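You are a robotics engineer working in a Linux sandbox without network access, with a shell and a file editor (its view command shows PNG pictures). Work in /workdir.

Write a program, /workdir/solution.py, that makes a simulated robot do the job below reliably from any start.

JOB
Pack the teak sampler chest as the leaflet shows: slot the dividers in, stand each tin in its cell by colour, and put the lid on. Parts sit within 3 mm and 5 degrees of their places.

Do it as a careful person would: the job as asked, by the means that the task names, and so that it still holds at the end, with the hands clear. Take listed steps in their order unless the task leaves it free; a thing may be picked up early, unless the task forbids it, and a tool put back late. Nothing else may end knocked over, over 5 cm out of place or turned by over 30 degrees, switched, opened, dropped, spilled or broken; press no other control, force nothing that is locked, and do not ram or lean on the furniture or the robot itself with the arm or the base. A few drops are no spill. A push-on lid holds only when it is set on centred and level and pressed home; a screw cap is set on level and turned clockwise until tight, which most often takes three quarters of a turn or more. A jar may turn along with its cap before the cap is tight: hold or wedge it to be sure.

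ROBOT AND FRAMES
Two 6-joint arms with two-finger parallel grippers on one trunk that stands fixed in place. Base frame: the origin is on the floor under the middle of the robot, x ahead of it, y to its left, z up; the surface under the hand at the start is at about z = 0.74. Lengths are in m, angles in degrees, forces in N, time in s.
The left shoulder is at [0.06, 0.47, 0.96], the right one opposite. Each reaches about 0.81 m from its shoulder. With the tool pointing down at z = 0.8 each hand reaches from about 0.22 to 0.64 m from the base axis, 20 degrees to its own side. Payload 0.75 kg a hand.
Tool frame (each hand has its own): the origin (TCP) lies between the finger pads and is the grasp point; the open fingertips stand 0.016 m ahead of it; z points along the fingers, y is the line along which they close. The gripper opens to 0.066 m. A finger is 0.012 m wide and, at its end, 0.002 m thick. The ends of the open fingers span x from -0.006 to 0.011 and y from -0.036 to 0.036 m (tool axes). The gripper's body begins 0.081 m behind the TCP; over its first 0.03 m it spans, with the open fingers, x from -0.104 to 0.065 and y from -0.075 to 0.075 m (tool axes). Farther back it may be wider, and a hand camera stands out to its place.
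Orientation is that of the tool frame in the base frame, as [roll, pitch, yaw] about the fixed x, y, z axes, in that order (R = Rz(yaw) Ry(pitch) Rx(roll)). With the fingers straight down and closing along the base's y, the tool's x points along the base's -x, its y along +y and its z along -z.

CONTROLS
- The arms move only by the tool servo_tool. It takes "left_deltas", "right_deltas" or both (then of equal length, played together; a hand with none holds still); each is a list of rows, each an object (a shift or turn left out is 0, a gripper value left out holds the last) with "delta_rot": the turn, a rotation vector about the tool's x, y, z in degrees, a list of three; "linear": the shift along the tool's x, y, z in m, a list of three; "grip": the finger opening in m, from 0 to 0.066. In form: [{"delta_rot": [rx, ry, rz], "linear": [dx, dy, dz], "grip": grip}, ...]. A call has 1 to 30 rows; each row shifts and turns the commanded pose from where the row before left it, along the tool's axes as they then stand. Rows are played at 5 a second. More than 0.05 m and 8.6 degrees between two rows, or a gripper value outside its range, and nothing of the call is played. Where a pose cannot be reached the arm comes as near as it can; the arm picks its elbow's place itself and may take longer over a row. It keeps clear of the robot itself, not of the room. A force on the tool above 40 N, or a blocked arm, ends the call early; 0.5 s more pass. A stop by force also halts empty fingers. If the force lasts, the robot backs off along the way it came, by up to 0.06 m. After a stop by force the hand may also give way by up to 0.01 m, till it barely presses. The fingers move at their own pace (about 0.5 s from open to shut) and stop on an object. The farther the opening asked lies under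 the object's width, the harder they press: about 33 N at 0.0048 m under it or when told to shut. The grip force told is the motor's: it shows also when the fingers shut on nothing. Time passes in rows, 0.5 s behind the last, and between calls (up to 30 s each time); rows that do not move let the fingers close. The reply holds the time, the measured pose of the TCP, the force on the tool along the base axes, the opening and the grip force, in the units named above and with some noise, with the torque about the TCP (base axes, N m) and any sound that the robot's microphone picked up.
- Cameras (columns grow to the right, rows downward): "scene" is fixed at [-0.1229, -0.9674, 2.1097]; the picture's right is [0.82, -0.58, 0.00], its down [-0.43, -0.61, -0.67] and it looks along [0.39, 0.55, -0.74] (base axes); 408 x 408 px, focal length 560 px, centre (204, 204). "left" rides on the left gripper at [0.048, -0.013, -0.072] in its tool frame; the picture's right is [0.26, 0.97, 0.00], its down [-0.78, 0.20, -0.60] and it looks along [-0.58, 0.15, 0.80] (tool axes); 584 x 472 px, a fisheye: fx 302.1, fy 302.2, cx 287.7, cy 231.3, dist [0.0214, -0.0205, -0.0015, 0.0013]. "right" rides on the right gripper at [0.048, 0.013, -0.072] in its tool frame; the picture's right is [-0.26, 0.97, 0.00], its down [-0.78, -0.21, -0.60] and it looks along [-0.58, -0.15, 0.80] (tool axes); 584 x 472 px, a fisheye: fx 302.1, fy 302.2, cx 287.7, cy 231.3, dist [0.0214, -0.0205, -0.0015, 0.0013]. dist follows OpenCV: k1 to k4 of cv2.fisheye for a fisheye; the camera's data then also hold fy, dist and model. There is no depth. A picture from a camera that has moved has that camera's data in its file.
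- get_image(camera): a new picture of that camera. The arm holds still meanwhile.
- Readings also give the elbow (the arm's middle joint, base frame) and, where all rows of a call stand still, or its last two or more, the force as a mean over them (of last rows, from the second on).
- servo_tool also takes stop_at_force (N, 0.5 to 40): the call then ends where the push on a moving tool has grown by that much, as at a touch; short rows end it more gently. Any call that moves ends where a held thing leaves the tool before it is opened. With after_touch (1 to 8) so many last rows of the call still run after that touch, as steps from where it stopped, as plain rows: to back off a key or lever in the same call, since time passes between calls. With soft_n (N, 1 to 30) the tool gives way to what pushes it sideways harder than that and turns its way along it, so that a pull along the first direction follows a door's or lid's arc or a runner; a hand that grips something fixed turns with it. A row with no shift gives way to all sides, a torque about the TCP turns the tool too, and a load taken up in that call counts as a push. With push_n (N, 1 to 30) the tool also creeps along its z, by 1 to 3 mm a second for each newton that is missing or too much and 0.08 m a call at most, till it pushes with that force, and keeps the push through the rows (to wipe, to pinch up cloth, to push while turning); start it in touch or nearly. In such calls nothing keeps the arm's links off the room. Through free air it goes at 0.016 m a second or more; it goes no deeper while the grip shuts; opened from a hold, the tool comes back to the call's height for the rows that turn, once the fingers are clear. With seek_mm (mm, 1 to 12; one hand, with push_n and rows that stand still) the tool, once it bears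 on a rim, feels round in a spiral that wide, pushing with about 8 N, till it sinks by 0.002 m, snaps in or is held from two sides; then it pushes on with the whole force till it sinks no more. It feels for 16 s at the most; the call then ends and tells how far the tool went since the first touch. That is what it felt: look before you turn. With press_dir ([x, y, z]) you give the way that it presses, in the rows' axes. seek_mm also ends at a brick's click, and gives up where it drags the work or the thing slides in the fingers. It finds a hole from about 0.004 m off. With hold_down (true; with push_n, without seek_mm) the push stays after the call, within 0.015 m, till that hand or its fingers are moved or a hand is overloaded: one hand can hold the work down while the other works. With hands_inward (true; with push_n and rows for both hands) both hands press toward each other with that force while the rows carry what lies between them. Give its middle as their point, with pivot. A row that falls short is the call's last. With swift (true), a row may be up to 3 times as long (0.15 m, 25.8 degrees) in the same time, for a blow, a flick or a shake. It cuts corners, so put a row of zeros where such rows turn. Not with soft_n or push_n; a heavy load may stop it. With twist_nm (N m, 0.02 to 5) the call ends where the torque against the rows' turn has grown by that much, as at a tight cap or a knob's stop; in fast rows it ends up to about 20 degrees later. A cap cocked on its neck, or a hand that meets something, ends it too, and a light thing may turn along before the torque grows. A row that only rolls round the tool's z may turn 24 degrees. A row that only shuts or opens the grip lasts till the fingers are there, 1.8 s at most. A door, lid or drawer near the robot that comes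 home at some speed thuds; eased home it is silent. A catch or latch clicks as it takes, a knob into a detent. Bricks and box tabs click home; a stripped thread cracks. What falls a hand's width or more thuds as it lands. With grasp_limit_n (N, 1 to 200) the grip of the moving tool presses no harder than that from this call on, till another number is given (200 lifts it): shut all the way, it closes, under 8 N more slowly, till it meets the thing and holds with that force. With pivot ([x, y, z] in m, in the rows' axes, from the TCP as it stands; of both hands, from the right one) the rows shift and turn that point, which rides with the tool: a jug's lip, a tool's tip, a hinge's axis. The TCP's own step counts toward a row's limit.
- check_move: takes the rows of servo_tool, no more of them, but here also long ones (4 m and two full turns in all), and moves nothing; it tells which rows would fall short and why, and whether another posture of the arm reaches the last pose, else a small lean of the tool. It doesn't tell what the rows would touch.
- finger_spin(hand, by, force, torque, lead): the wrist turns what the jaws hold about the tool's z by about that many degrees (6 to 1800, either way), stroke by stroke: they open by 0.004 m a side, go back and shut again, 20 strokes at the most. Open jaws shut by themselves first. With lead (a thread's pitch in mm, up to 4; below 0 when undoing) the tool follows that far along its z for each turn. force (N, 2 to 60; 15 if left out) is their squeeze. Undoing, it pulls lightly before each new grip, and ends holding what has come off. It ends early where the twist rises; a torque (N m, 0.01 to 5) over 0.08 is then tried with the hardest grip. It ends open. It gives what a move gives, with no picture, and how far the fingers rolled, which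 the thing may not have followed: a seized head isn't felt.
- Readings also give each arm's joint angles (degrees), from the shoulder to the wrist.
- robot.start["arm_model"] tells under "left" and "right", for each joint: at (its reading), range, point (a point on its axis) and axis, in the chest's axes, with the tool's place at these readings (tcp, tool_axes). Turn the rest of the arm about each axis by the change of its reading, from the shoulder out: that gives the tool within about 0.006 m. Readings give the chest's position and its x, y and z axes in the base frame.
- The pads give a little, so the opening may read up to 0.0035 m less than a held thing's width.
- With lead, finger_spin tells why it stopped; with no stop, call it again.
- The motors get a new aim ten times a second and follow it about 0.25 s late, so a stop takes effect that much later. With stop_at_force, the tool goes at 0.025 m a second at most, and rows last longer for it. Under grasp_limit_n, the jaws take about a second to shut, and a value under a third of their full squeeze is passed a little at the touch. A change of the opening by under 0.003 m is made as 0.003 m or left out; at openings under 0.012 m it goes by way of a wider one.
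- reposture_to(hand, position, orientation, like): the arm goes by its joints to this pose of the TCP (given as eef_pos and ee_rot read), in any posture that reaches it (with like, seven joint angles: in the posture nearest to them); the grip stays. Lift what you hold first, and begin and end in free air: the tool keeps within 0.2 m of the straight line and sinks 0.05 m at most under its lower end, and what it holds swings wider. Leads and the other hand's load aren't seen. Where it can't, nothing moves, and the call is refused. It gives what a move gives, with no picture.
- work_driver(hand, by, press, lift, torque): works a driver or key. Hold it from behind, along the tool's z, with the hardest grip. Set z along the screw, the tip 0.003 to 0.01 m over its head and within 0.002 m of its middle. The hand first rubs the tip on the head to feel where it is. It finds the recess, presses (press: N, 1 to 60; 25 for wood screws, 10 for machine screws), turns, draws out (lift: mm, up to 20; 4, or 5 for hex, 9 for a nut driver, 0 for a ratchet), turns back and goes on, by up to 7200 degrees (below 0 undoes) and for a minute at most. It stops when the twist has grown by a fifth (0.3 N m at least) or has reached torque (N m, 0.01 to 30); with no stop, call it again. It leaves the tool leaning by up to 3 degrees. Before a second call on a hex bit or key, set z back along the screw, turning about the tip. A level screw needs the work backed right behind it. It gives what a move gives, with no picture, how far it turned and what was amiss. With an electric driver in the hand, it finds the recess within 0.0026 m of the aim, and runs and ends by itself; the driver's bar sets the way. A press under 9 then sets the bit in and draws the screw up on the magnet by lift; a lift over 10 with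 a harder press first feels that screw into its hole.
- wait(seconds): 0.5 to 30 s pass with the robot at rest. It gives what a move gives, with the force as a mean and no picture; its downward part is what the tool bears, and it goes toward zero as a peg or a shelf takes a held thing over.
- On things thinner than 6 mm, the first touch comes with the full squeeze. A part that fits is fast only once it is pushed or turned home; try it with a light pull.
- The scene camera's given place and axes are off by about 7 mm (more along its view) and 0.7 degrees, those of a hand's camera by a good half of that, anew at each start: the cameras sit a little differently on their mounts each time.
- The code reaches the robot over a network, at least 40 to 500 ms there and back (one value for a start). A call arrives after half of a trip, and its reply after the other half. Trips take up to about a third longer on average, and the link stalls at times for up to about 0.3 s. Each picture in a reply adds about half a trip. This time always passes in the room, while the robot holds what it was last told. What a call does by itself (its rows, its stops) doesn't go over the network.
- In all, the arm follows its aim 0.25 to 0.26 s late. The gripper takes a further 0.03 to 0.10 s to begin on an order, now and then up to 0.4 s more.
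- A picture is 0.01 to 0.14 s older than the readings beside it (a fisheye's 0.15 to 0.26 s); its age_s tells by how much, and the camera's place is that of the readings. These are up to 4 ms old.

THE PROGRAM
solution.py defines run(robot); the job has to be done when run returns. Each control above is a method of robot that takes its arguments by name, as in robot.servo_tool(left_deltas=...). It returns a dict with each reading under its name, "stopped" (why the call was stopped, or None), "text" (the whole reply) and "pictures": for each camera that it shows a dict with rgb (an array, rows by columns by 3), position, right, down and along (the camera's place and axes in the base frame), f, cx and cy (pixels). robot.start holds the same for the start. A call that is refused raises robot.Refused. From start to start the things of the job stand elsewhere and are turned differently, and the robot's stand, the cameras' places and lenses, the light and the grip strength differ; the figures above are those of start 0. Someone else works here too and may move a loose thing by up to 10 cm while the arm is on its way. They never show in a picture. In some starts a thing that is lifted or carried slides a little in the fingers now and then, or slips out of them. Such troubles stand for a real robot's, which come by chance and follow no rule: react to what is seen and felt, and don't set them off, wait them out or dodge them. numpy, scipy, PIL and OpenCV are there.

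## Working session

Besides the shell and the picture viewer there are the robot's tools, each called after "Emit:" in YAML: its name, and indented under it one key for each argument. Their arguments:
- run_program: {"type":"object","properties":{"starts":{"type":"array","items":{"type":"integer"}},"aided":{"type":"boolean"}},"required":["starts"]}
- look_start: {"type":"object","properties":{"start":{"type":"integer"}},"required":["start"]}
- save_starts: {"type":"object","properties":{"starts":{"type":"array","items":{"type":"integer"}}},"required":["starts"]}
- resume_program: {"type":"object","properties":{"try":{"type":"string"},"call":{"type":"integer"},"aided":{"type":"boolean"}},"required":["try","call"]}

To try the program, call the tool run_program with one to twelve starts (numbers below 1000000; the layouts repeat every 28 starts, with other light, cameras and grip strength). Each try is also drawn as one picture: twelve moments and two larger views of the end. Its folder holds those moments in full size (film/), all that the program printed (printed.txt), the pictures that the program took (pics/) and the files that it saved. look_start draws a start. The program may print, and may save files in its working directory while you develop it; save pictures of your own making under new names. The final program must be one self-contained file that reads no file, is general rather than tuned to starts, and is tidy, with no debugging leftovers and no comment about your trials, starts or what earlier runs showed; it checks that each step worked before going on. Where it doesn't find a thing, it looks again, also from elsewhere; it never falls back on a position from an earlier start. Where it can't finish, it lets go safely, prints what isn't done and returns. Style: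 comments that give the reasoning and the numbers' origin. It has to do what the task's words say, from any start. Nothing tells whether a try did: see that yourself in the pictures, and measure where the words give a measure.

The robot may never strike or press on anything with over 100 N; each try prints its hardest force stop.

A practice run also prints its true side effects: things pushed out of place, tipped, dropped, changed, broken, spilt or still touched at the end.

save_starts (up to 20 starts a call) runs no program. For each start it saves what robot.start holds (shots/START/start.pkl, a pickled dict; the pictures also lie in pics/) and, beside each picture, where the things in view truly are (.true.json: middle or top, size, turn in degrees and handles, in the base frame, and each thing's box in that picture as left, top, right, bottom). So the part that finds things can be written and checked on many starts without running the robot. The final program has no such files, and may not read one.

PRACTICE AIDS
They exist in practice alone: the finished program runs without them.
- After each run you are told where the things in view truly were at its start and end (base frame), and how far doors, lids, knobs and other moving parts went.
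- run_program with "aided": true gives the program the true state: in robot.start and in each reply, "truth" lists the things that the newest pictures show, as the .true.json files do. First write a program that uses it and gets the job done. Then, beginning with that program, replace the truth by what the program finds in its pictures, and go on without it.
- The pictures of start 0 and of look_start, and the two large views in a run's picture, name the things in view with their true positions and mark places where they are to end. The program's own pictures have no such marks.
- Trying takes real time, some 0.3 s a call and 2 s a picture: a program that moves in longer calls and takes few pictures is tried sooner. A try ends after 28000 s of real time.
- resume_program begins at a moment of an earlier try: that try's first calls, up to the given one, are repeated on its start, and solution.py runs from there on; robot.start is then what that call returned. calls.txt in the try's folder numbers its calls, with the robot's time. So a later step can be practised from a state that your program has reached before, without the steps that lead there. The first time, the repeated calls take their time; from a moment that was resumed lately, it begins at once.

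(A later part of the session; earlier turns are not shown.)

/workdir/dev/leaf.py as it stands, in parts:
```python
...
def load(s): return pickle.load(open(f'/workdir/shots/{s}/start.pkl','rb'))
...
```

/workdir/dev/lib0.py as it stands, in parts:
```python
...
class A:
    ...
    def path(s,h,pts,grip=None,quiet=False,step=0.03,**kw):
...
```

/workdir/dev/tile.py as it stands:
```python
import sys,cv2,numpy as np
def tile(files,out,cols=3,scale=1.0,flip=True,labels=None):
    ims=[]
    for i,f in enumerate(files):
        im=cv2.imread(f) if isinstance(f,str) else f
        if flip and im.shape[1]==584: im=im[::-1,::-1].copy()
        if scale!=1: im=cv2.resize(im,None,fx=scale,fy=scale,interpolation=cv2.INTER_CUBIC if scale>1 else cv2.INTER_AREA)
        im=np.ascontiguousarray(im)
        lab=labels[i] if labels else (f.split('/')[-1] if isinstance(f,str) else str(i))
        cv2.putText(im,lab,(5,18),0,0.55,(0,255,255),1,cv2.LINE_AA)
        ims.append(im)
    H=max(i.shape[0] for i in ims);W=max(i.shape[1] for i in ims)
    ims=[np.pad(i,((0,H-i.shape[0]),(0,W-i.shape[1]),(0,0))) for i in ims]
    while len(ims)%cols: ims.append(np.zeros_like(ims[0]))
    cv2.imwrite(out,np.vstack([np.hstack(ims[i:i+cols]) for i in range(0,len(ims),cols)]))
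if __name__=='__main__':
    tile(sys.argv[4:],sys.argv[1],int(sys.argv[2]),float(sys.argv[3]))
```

View /workdir/out/t.png

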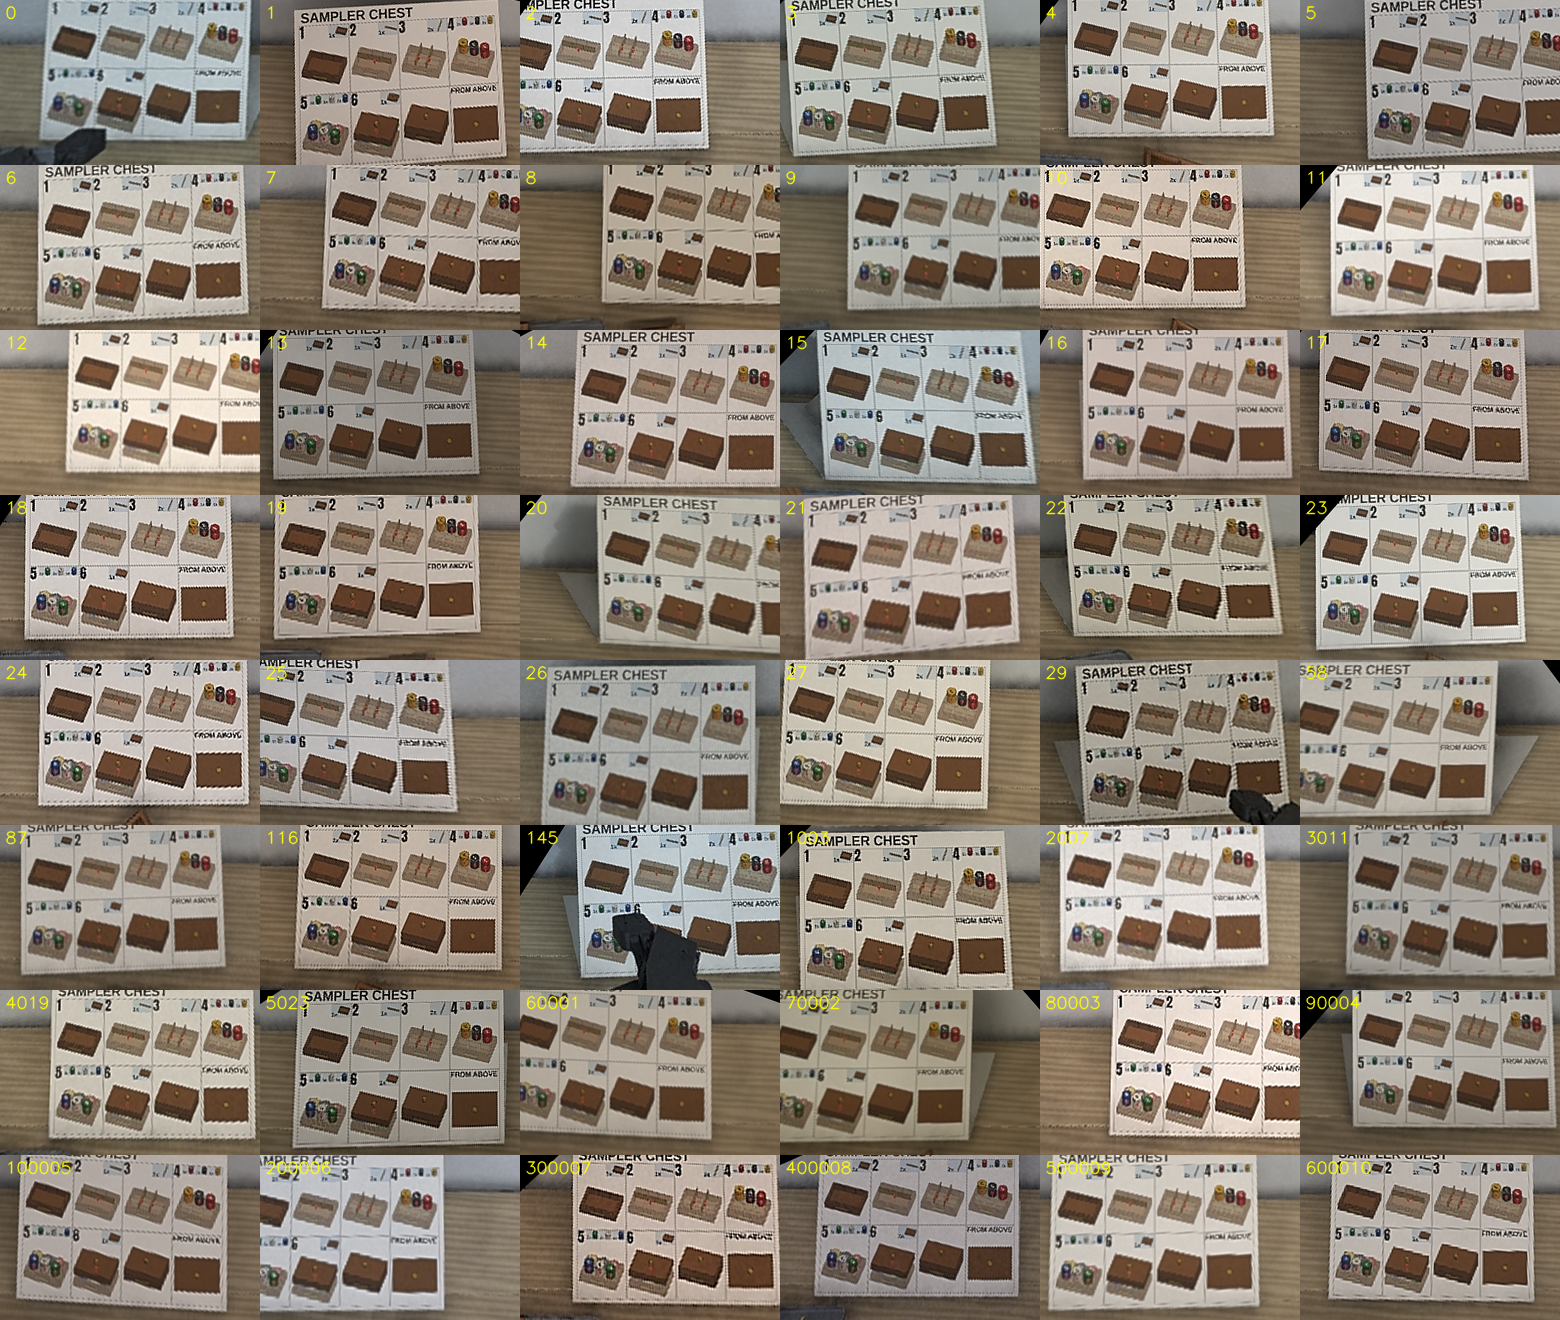

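```bash
cd /workdir; cat > dev/geo.py <<'E'
import numpy as np, cv2, pickle
from scipy.spatial.transform import Rotation as Rot
from scipy.optimize import least_squares
from scipy import ndimage as ndi
def T_of(p=(0,0,0),R=np.eye(3)):
    T=np.eye(4);T[:3,:3]=R;T[:3,3]=p;return T
def Rz(d): return Rot.from_euler('z',d,degrees=True).as_matrix()
def inv(T): return T_of(-T[:3,:3].T@T[:3,3],T[:3,:3].T)
def app(T,P): return np.asarray(P)@T[:3,:3].T+T[:3,3]
def exp6(v): return T_of(v[:3],Rot.from_rotvec(v[3:]).as_matrix())
def log6(T): return np.r_[T[:3,3],Rot.from_matrix(T[:3,:3]).as_rotvec()]
def show(T): 
    v=log6(T);return f"{(v[:3]*1000).round(1)} {np.degrees(v[3:]).round(2)}"
class Cam:
    def __init__(s,p):
        s.rgb=p['rgb'];s.f=np.array([p['f'],p.get('fy',p['f'])]);s.c=np.array([p['cx'],p['cy']]);s.k=p.get('dist')
        U,_,V=np.linalg.svd(np.stack([p['right'],p['down'],p['along']],1))
        s.T=T_of(p['position'],U@V)
    def proj(s,P):
        P=np.asarray(P)
        if s.k is None: return s.c+s.f*P[...,:2]/P[...,2:]
        r=np.hypot(P[...,0],P[...,1])+1e-12;t=np.arctan2(r,P[...,2]);t2=t*t;k=s.k
        d=t*(1+t2*(k[0]+t2*(k[1]+t2*(k[2]+t2*k[3]))))
        return s.c+s.f*P[...,:2]*(d/r)[...,None]
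    def ray(s,uv):
        q=(np.asarray(uv,float)-s.c)/s.f
        if s.k is None:
            v=np.concatenate([q,np.ones(q.shape[:-1]+(1,))],-1);return v/np.linalg.norm(v,axis=-1,keepdims=True)
        d=np.linalg.norm(q,axis=-1)+1e-12;t=d.copy();k=s.k
        for _ in range(8):
            t2=t*t;t=d/(1+t2*(k[0]+t2*(k[1]+t2*(k[2]+t2*k[3]))))
        return np.concatenate([q*(np.sin(t)/d)[...,None],np.cos(t)[...,None]],-1)
def hidden(o,P,boxes,eps=2e-4):
    D=P-o;out=np.zeros(len(P),bool)
    D=np.where(np.abs(D)<1e-9,1e-9,D)
    for lo,hi in boxes:
        a=(np.array(lo)+eps-o)/D;b=(np.array(hi)-eps-o)/D
        t0=np.minimum(a,b).max(1);t1=np.maximum(a,b).min(1)
        out|=(t0<t1)&(t0<1)&(t1>0)
    return out
def tool(r,h): return T_of(r[h+'_eef_pos'],Rot.from_euler('xyz',r[h+'_ee_rot'],degrees=True).as_matrix())
def pics(run):
    out=[]
    for e in pickle.load(open(f'/workdir/runs/{run}/log.pkl','rb')):
        if e[0]=='pic':
            out.append(dict(h=e[1],last=e[2],cam=Cam(e[3]['pictures'][e[1]]),truth={t['name']:t for t in e[3].get('truth',[])},all=e[3].get('truth',[]),raw=e[3]['pictures'][e[1]]))
    return out
def ortho(cam,Tco,origin,ex,ey,nx,ny,res):
    X,Y=np.meshgrid(np.arange(nx)*res,np.arange(ny)*res)
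    P=np.array(origin)+X[...,None]*np.array(ex)+Y[...,None]*np.array(ey)
    uv=cam.proj(app(Tco,P)).astype('f4')
    return cv2.remap(cam.rgb,uv[...,0],uv[...,1],cv2.INTER_CUBIC)
E
cat > dev/cal1.py <<'E'
import sys;sys.path.insert(0,'/workdir/dev')
from geo import *
from tile import tile
def chest(g):
    L,W,H=0.091,0.064,0.048
    sh,lo_x,lo_y,in_x,in_y,fl,gw,gx,gd=[g[k] for k in 'sh lx ly ix iy fl gw gx gd'.split()]
    boxes=[((-L,-W,0),(L,W,fl))]
    E=[]
    def rect(x,y,z,k):
        c=[(-x,-y,z),(x,-y,z),(x,y,z),(-x,y,z)]
        for i in range(4):E.append((c[i],c[(i+1)%4],k))
    rect(L,W,0,'bot');rect(L,W,sh,'sh');rect(lo_x,lo_y,H,'lip');rect(in_x,in_y,fl,'floor')
    for sx in(-1,1):
        for sy in(-1,1):E.append(((sx*L,sy*W,0),(sx*L,sy*W,sh),'corner'))
    def B(x0,x1,y0,y1,z0,z1): boxes.append(((min(x0,x1),min(y0,y1),z0),(max(x0,x1),max(y0,y1),z1)))
    for s in(-1,1):
        B(s*(in_x+gd),s*L,-W,W,0,sh);B(-L,L,s*(in_y+gd),s*W,0,sh)
        B(s*(in_x+gd),s*lo_x,-lo_y,lo_y,0,H);B(-lo_x,lo_x,s*(in_y+gd),s*lo_y,0,H)
        for a,b in((-in_y,-gw/2),(gw/2,in_y)):
            B(s*in_x,s*(in_x+gd+.001),a,b,0,H);E.append(((s*in_x,a,H),(s*in_x,b,H),'in'))
        for a,b in((-in_x,-gx-gw/2),(-gx+gw/2,gx-gw/2),(gx+gw/2,in_x)):
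            B(a,b,s*in_y,s*(in_y+gd+.001),0,H);E.append(((a,s*in_y,H),(b,s*in_y,H),'in'))
        for t in(-1,1):
            E.append(((s*in_x,t*gw/2,fl+.003),(s*in_x,t*gw/2,H-.002),'groove'))
            for u in(-1,1):E.append(((u*gx+t*gw/2,s*in_y,fl+.003),(u*gx+t*gw/2,s*in_y,H-.002),'groove'))
    rect(in_x+gd,in_y+gd,H,'seam')
    return E,boxes
G=dict(sh=.040,lx=.0855,ly=.0585,ix=.079,iy=.052,fl=.008,gw=.006,gx=.027,gd=.004)
def samples(E,n=None,step=0.003):
    P=[];D=[];K=[];N=[]
    for i,(a,b,k) in enumerate(E):
        a=np.array(a);b=np.array(b);m=n[i] if n else max(2,int(np.linalg.norm(b-a)/step));N.append(m)
        t=(np.arange(m)+.5)/m;P.append(a+t[:,None]*(b-a));D.append(np.tile((b-a)/np.linalg.norm(b-a),(m,1)));K+=[k]*m
    return np.vstack(P),np.vstack(D),np.array(K),N
def draw(cam,Tco,E,boxes,sc=2):
    P,D,K,_=samples(E,step=0.002);vis=~hidden(inv(Tco)[:3,3],P,boxes)
    im=cv2.resize((255*(cam.rgb[...,::-1]/255.)**.75).astype('u1'),None,fx=sc,fy=sc,interpolation=cv2.INTER_CUBIC)
    for u in cam.proj(app(Tco,P[vis])): 
        x,y=np.round((u+.5)*sc-.5).astype(int)
        if 0<=x<im.shape[1] and 0<=y<im.shape[0]: im[y,x]=(255,255,0)
    return im[::-1,::-1]
def teak(rgb):
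    f=cv2.GaussianBlur(rgb.astype('f4'),(0,0),0.8)+4
    return np.log(f[...,0]/f[...,1]),np.log(f.sum(2)/3)
if __name__=='__main__':
    PP=pics('005_start1');ims=[]
    for i in (8,9,13,15):
        p=PP[i];t=p['truth']['teak chest'];Tw=T_of([*t['centre'][:2],.74],Rz(t['yaw']))
        ims.append(draw(p['cam'],inv(p['cam'].T)@Tw,*chest(G),sc=1))
    ims.append(cv2.applyColorMap((teak(PP[9]['cam'].rgb)[0]*400).clip(0,255).astype('u1')[::-1,::-1],cv2.COLORMAP_JET))
    ims.append(cv2.applyColorMap((teak(PP[13]['cam'].rgb)[0]*400).clip(0,255).astype('u1')[::-1,::-1],cv2.COLORMAP_JET))
    tile(ims,'/workdir/out/t.png',3,1,flip=False)
E
python3 dev/cal1.py
```

```text
(no output)
```

View /workdir/out/t.png

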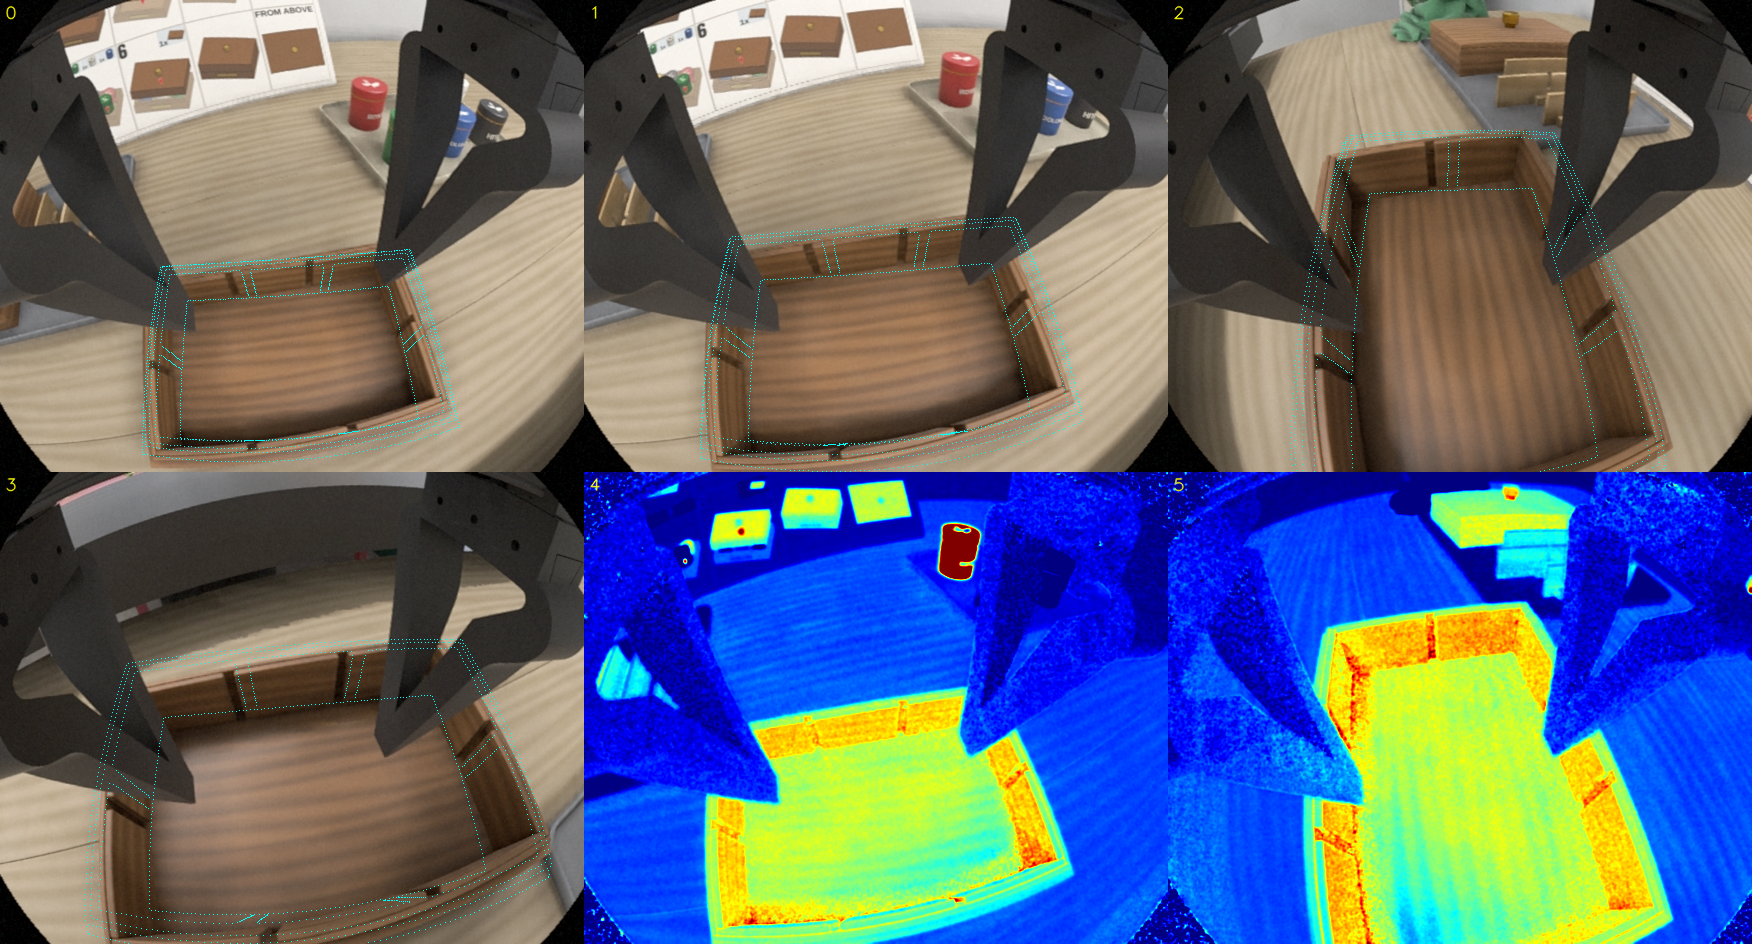

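```bash
cd /workdir; cat > dev/cal2.py <<'E'
import sys;sys.path.insert(0,'/workdir/dev')
from cal1 import *
def prof(img,uv,n,s,along=(-1.5,0,1.5)):
    t=np.stack([-n[:,1],n[:,0]],1);acc=0
    for a in along:
        q=(uv+a*t)[:,None]+s[None,:,None]*n[:,None]
        acc=acc+cv2.remap(img,q[...,0].astype('f4'),q[...,1].astype('f4'),cv2.INTER_CUBIC,borderMode=cv2.BORDER_REPLICATE)
    return acc/len(along)
def corr(cam,T,g,rng,kinds):
    E,boxes=chest(g);P,D,K,N=samples(E);o=inv(T)[:3,3]
    rgb=cam.rgb.astype('f4');rg,lum=teak(cam.rgb);gray=rgb.mean(2)
    uv=cam.proj(app(T,P));d=cam.proj(app(T,P+1e-4*D))-uv;d/=np.linalg.norm(d,axis=1,keepdims=True);n=np.stack([d[:,1],-d[:,0]],1)
    ok=~hidden(o,P,boxes)&(uv>4).all(1)&(uv<[580,468]).all(1)
    def hit(u):
        r=cam.ray(u)@T[:3,:3];return hidden(o,o+r*1.0,boxes,0)
    a,b=hit(uv+1.0*n),hit(uv-1.0*n);sil=a!=b;n[a&sil]*=-1
    s=np.arange(-rng-3,rng+3.01,.5)
    pr=prof(rg,uv,n,s);pl=prof(gray,uv,n,s);pL=np.log(pl.clip(0)+4)
    res=np.zeros(len(P));w=np.zeros(len(P))
    gr=ndi.gaussian_filter1d(pl,1.2,axis=1,order=1)
    for i in np.where(ok)[0]:
        if sil[i]:
            sc=np.minimum(pr[i,:-12]-.28,.28-pr[i,12:]).clip(0,.05)*(pL[i,12:]>np.log(70))*gr[i,6:-6]
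            j=sc.argmax()+6
            if sc.max()<0.02: continue
            e=gr[i]
        elif K[i] in kinds:
            if pr[i].min()<.25: continue
            e=np.abs(gr[i]);j=e[6:-6].argmax()+6
            if e[j]/pl[i,j]<0.035 or j in(6,len(s)-7): continue
        else: continue
        den=e[j-1]-2*e[j]+e[j+1]
        res[i]=s[j]+(np.clip(.25*(e[j-1]-e[j+1])/den,-.5,.5) if den<0 else 0);w[i]=1
    m=w>0
    return dict(m=m,q=(uv+res[:,None]*n)[m],n=n[m],N=N,K=K[m],sil=sil[m])
def resid(cam,T,g,c):
    P=samples(chest(g)[0],c['N'])[0][c['m']]
    return ((cam.proj(app(T,P))-c['q'])*c['n']).sum(1)
PP=pics('005_start1');use=[7,8,9,10,11,12,13,14,15,16,17];Ts={}
for i in use:
    p=PP[i];t=p['truth']['teak chest'];Tw=T_of([*t['centre'][:2],.74],Rz(t['yaw']));T=inv(p['cam'].T)@Tw
    for rng in (25,12,6,3):
        c=corr(p['cam'],T,G,rng,())
        T=T@exp6(least_squares(lambda v:np.r_[resid(p['cam'],T@exp6(v),G,c),v*[50,50,50,10,10,10]],np.zeros(6),loss='cauchy',f_scale=rng/4).x)
    Ts[i]=T
g=dict(G);keys=['sh','lx','ly','ix','iy','fl','gw','gx']
for rng in (5,4,3,2.5,2,2):
    C={i:corr(PP[i]['cam'],Ts[i],g,rng,('in','groove','floor')) for i in use}
    def f(x):
        gg=dict(g,**dict(zip(keys,x[:len(keys)])))
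        return np.concatenate([resid(PP[i]['cam'],Ts[i]@exp6(x[len(keys)+6*k:len(keys)+6*k+6]),gg,C[i]) for k,i in enumerate(use)])
    r=least_squares(f,np.r_[[g[k] for k in keys],np.zeros(6*len(use))],loss='cauchy',f_scale=.5,x_scale=1e-3,max_nfev=12)
    g.update(zip(keys,r.x))
    for k,i in enumerate(use):Ts[i]=Ts[i]@exp6(r.x[len(keys)+6*k:len(keys)+6*k+6])
    print({k:round(v*1000,2) for k,v in g.items()},np.median(abs(r.fun)),len(r.fun))
for i in use:
    p=PP[i];t=p['truth']['teak chest'];Tw=T_of([*t['centre'][:2],.74],Rz(t['yaw']))
    W=p['cam'].T@Ts[i]
    print(i,p['last']['right_joint angles'],'chest by reading',((W[:3,3]-Tw[:3,3])*1000).round(1),np.degrees(Rot.from_matrix(W[:3,:3]@Tw[:3,:3].T).as_rotvec()).round(2),'cam err',(((Tw@inv(Ts[i]))[:3,3]-p['cam'].T[:3,3])*1000).round(1))
pickle.dump((g,Ts),open('/workdir/out/cal2.pkl','wb'))
tile([draw(PP[i]['cam'],Ts[i],*chest(g),sc=2)[250:,200:1100] for i in (10,13,14,17)],'/workdir/out/t.png',2,1,flip=False)
E
time python3 dev/cal2.py
```

```text
{'sh': np.float64(39.53), 'lx': np.float64(85.42), 'ly': np.float64(58.63), 'ix': np.float64(79.29), 'iy': np.float64(52.19), 'fl': np.float64(11.44), 'gw': np.float64(5.31), 'gx': np.float64(26.93), 'gd': 4.0} 0.56979094893526 3777
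{'sh': np.float64(39.94), 'lx': np.float64(85.7), 'ly': np.float64(58.71), 'ix': np.float64(79.34), 'iy': np.float64(52.14), 'fl': np.float64(12.63), 'gw': np.float64(5.33), 'gx': np.float64(26.88), 'gd': 4.0} 0.4237000692130408 3999
{'sh': np.float64(40.12), 'lx': np.float64(85.73), 'ly': np.float64(58.59), 'ix': np.float64(79.35), 'iy': np.float64(52.17), 'fl': np.float64(12.67), 'gw': np.float64(5.34), 'gx': np.float64(26.94), 'gd': 4.0} 0.3610735491250986 4030
{'sh': np.float64(40.3), 'lx': np.float64(85.8), 'ly': np.float64(58.63), 'ix': np.float64(79.38), 'iy': np.float64(52.24), 'fl': np.float64(12.7), 'gw': np.float64(5.35), 'gx': np.float64(27.03), 'gd': 4.0} 0.31377042205980543 3909
{'sh': np.float64(40.29), 'lx': np.float64(85.77), 'ly': np.float64(58.64), 'ix': np.float64(79.37), 'iy': np.float64(52.24), 'fl': np.float64(12.71), 'gw': np.float64(5.35), 'gx': np.float64(27.05), 'gd': 4.0} 0.27793641165459404 3764
{'sh': np.float64(40.3), 'lx': np.float64(85.76), 'ly': np.float64(58.64), 'ix': np.float64(79.37), 'iy': np.float64(52.24), 'fl': np.float64(12.7), 'gw': np.float64(5.36), 'gx': np.float64(27.05), 'gd': 4.0} 0.2793452819775946 3765
7 [58.0, 26.9, 0.0, 90.4, -0.3, 64.6, 58.1] chest by reading [-7.5 11.1 -4.5] [-0.27 -1.49  6.87] cam err [ 4.6 -0.5  6.7]
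8 [57.4, 42.4, 0.0, 59.2, -0.3, 78.3, 57.3] chest by reading [ 3.4  5.1 -4.8] [-0.65 -2.    6.36] cam err [ 5.2 -2.3  6.6]
9 [57.4, 45.3, 0.0, 60.8, -0.3, 73.4, 57.3] chest by reading [ 2.   4.7 -4.9] [-0.59 -1.78  6.54] cam err [ 4.9 -1.4  6.5]
10 [57.4, 46.9, 0.0, 61.6, -0.3, 71.0, 57.3] chest by reading [ 5.1  6.8 -8.7] [1.38 1.32 8.43] cam err [-6.9  5.   7.1]
11 [49.3, 70.0, 0.0, 16.7, 16.9, 107.1, 52.3] chest by reading [ 5.1  5.4 -4.7] [11.31 -7.31  3.33] cam err [20.  30.4 -2.1]
12 [58.3, 47.1, 0.0, 64.9, -2.9, 68.6, 14.8] chest by reading [-2.1  3.3 -5.5] [-0.75 -2.15  6.76] cam err [4.  0.3 6.8]
13 [58.5, 46.5, 0.0, 66.2, -3.3, 67.3, -30.1] chest by reading [-1.9  1.3 -4.8] [-0.6  -1.96  6.77] cam err [ 0.6 -0.5  4.9]
14 [58.5, 46.4, 0.0, 66.3, -3.4, 67.4, -74.8] chest by reading [ 0.8  8.7 -6.2] [ 1.91 -2.49  7.69] cam err [-1.6 -5.8  7.4]
15 [58.5, 46.3, 0.0, 66.3, -3.4, 67.3, -119.8] chest by reading [ 2.2 -0.  -5.4] [ 0.48 -1.27  6.82] cam err [-1.1 -3.3  4.7]
16 [58.5, 45.1, 0.0, 66.0, -3.2, 67.5, 104.4] chest by reading [ 3.3  5.7 -4.2] [2.82 5.2  9.39] cam err [-10.3   8.5  -1.5]
17 [58.5, 45.0, 0.0, 66.1, -3.1, 67.4, 149.2] chest by reading [  8.9  -3.  -11.7] [-0.52 -3.01  6.63] cam err [ 5.5  1.1 12. ]
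real	0m37.868s
user	0m43.789s
sys	0m0.208s
```

View /workdir/out/t.png

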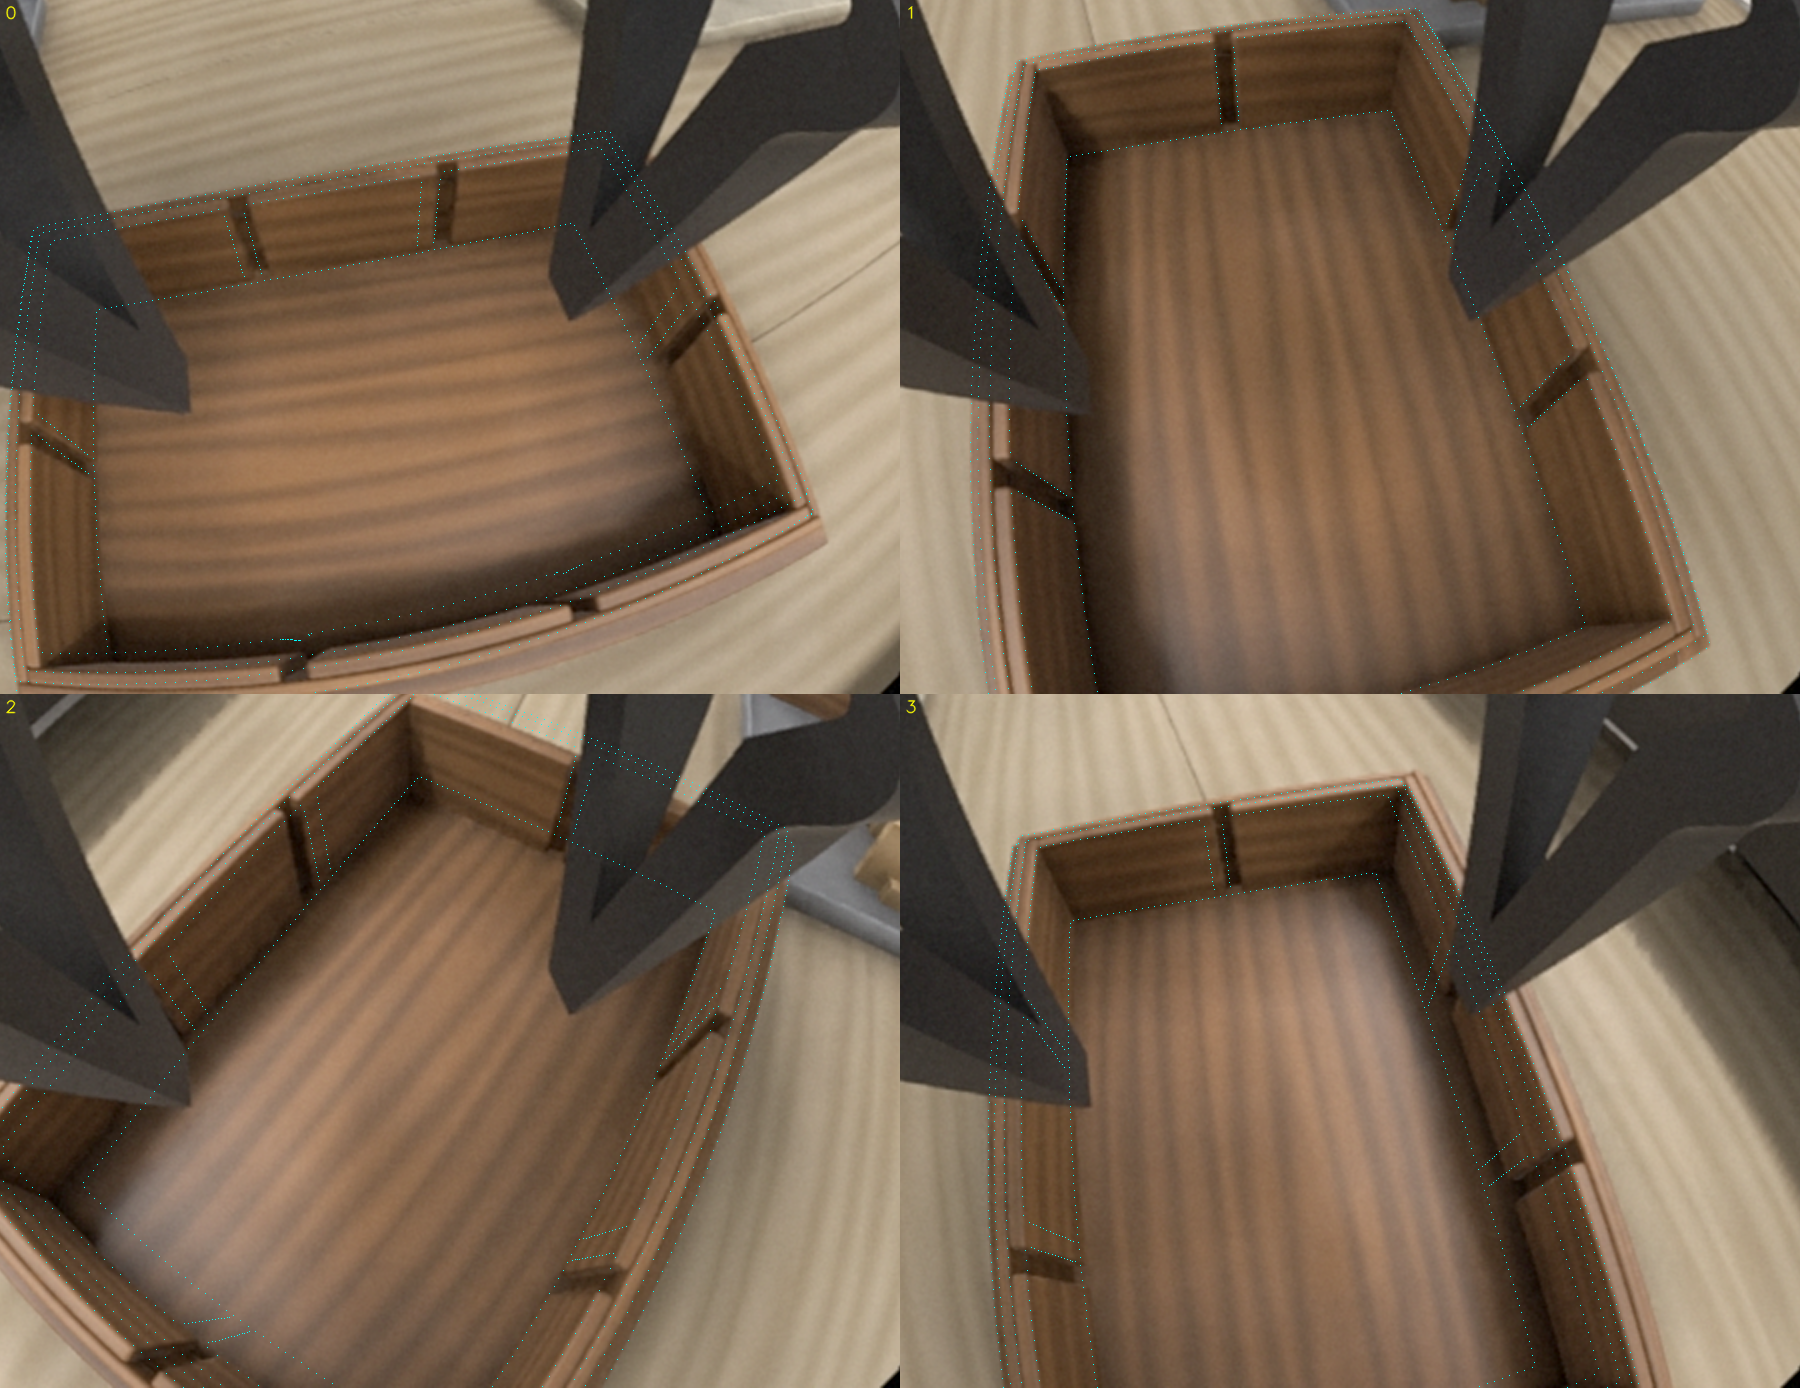

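```bash
cd /workdir; python3 - <<'E'
s=open('dev/cal2.py').read()
s=s.replace("T=inv(p['cam'].T)@Tw\n","Tw=T_of(Tw[:3,3]+[0,0.002,-0.005],Rot.from_rotvec(np.radians([-.6,-1.9,6.7])).as_matrix()@Tw[:3,:3]);T=inv(p['cam'].T)@Tw\n")
s=s.replace("for rng in (25,12,6,3):","for rng in (20,12,8,6,3):").replace("v*[50,50,50,10,10,10]","v*[100,100,100,100,100,100]")
s=s.replace("round(v*1000,2)","round(float(v)*1000,2)").replace("(10,13,14,17)","(10,11,14,16)")
open('dev/cal2.py','w').write(s)
E
time python3 dev/cal2.py | tail -13
```

```text
{'sh': 40.53, 'lx': 85.85, 'ly': 58.61, 'ix': 79.42, 'iy': 52.23, 'fl': 12.57, 'gw': 5.33, 'gx': 27.01, 'gd': 4.0} 0.27309710973030077 3778
{'sh': 40.54, 'lx': 85.88, 'ly': 58.6, 'ix': 79.43, 'iy': 52.23, 'fl': 12.57, 'gw': 5.33, 'gx': 27.02, 'gd': 4.0} 0.26467667806872164 3760
7 [58.0, 26.9, 0.0, 90.4, -0.3, 64.6, 58.1] chest by reading [-7.4 11.1 -4.6] [-0.3  -1.53  6.87] cam err [ 4.7 -0.6  6.8]
8 [57.4, 42.4, 0.0, 59.2, -0.3, 78.3, 57.3] chest by reading [ 3.4  5.2 -5. ] [-0.6  -1.97  6.36] cam err [ 5.1 -2.1  6.8]
9 [57.4, 45.3, 0.0, 60.8, -0.3, 73.4, 57.3] chest by reading [ 2.1  4.7 -5. ] [-0.63 -1.93  6.53] cam err [ 5.3 -1.5  6.7]
10 [57.4, 46.9, 0.0, 61.6, -0.3, 71.0, 57.3] chest by reading [ 5.2  6.7 -8.7] [1.09 1.02 8.13] cam err [-6.2  4.   7.5]
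11 [49.3, 70.0, 0.0, 16.7, 16.9, 107.1, 52.3] chest by reading [ 5.1  5.4 -4.8] [11.33 -7.2   3.36] cam err [19.8 30.5 -2. ]
12 [58.3, 47.1, 0.0, 64.9, -2.9, 68.6, 14.8] chest by reading [-2.   3.4 -5.5] [-0.74 -2.23  6.78] cam err [4.1 0.3 7. ]
13 [58.5, 46.5, 0.0, 66.2, -3.3, 67.3, -30.1] chest by reading [-0.7  1.7 -6.5] [ 0.99 -1.47  7.91] cam err [-2.6  3.9  7.9]
14 [58.5, 46.4, 0.0, 66.3, -3.4, 67.4, -74.8] chest by reading [ 0.8  8.8 -6.2] [ 1.91 -2.38  7.67] cam err [-1.9 -5.9  7.4]
15 [58.5, 46.3, 0.0, 66.3, -3.4, 67.3, -119.8] chest by reading [ 2.2  0.1 -5.6] [ 0.57 -1.19  6.83] cam err [-1.3 -3.2  5. ]
16 [58.5, 45.1, 0.0, 66.0, -3.2, 67.5, 104.4] chest by reading [ 13.5   8.9 -16.4] [-1.23 -5.06  6.56] cam err [ 5.4 -8.4 20.3]
17 [58.5, 45.0, 0.0, 66.1, -3.1, 67.4, 149.2] chest by reading [  8.8  -3.2 -11.9] [-0.51 -2.65  6.61] cam err [ 4.6  1.4 12.3]
real	0m44.394s
user	0m51.453s
sys	0m0.344s
```

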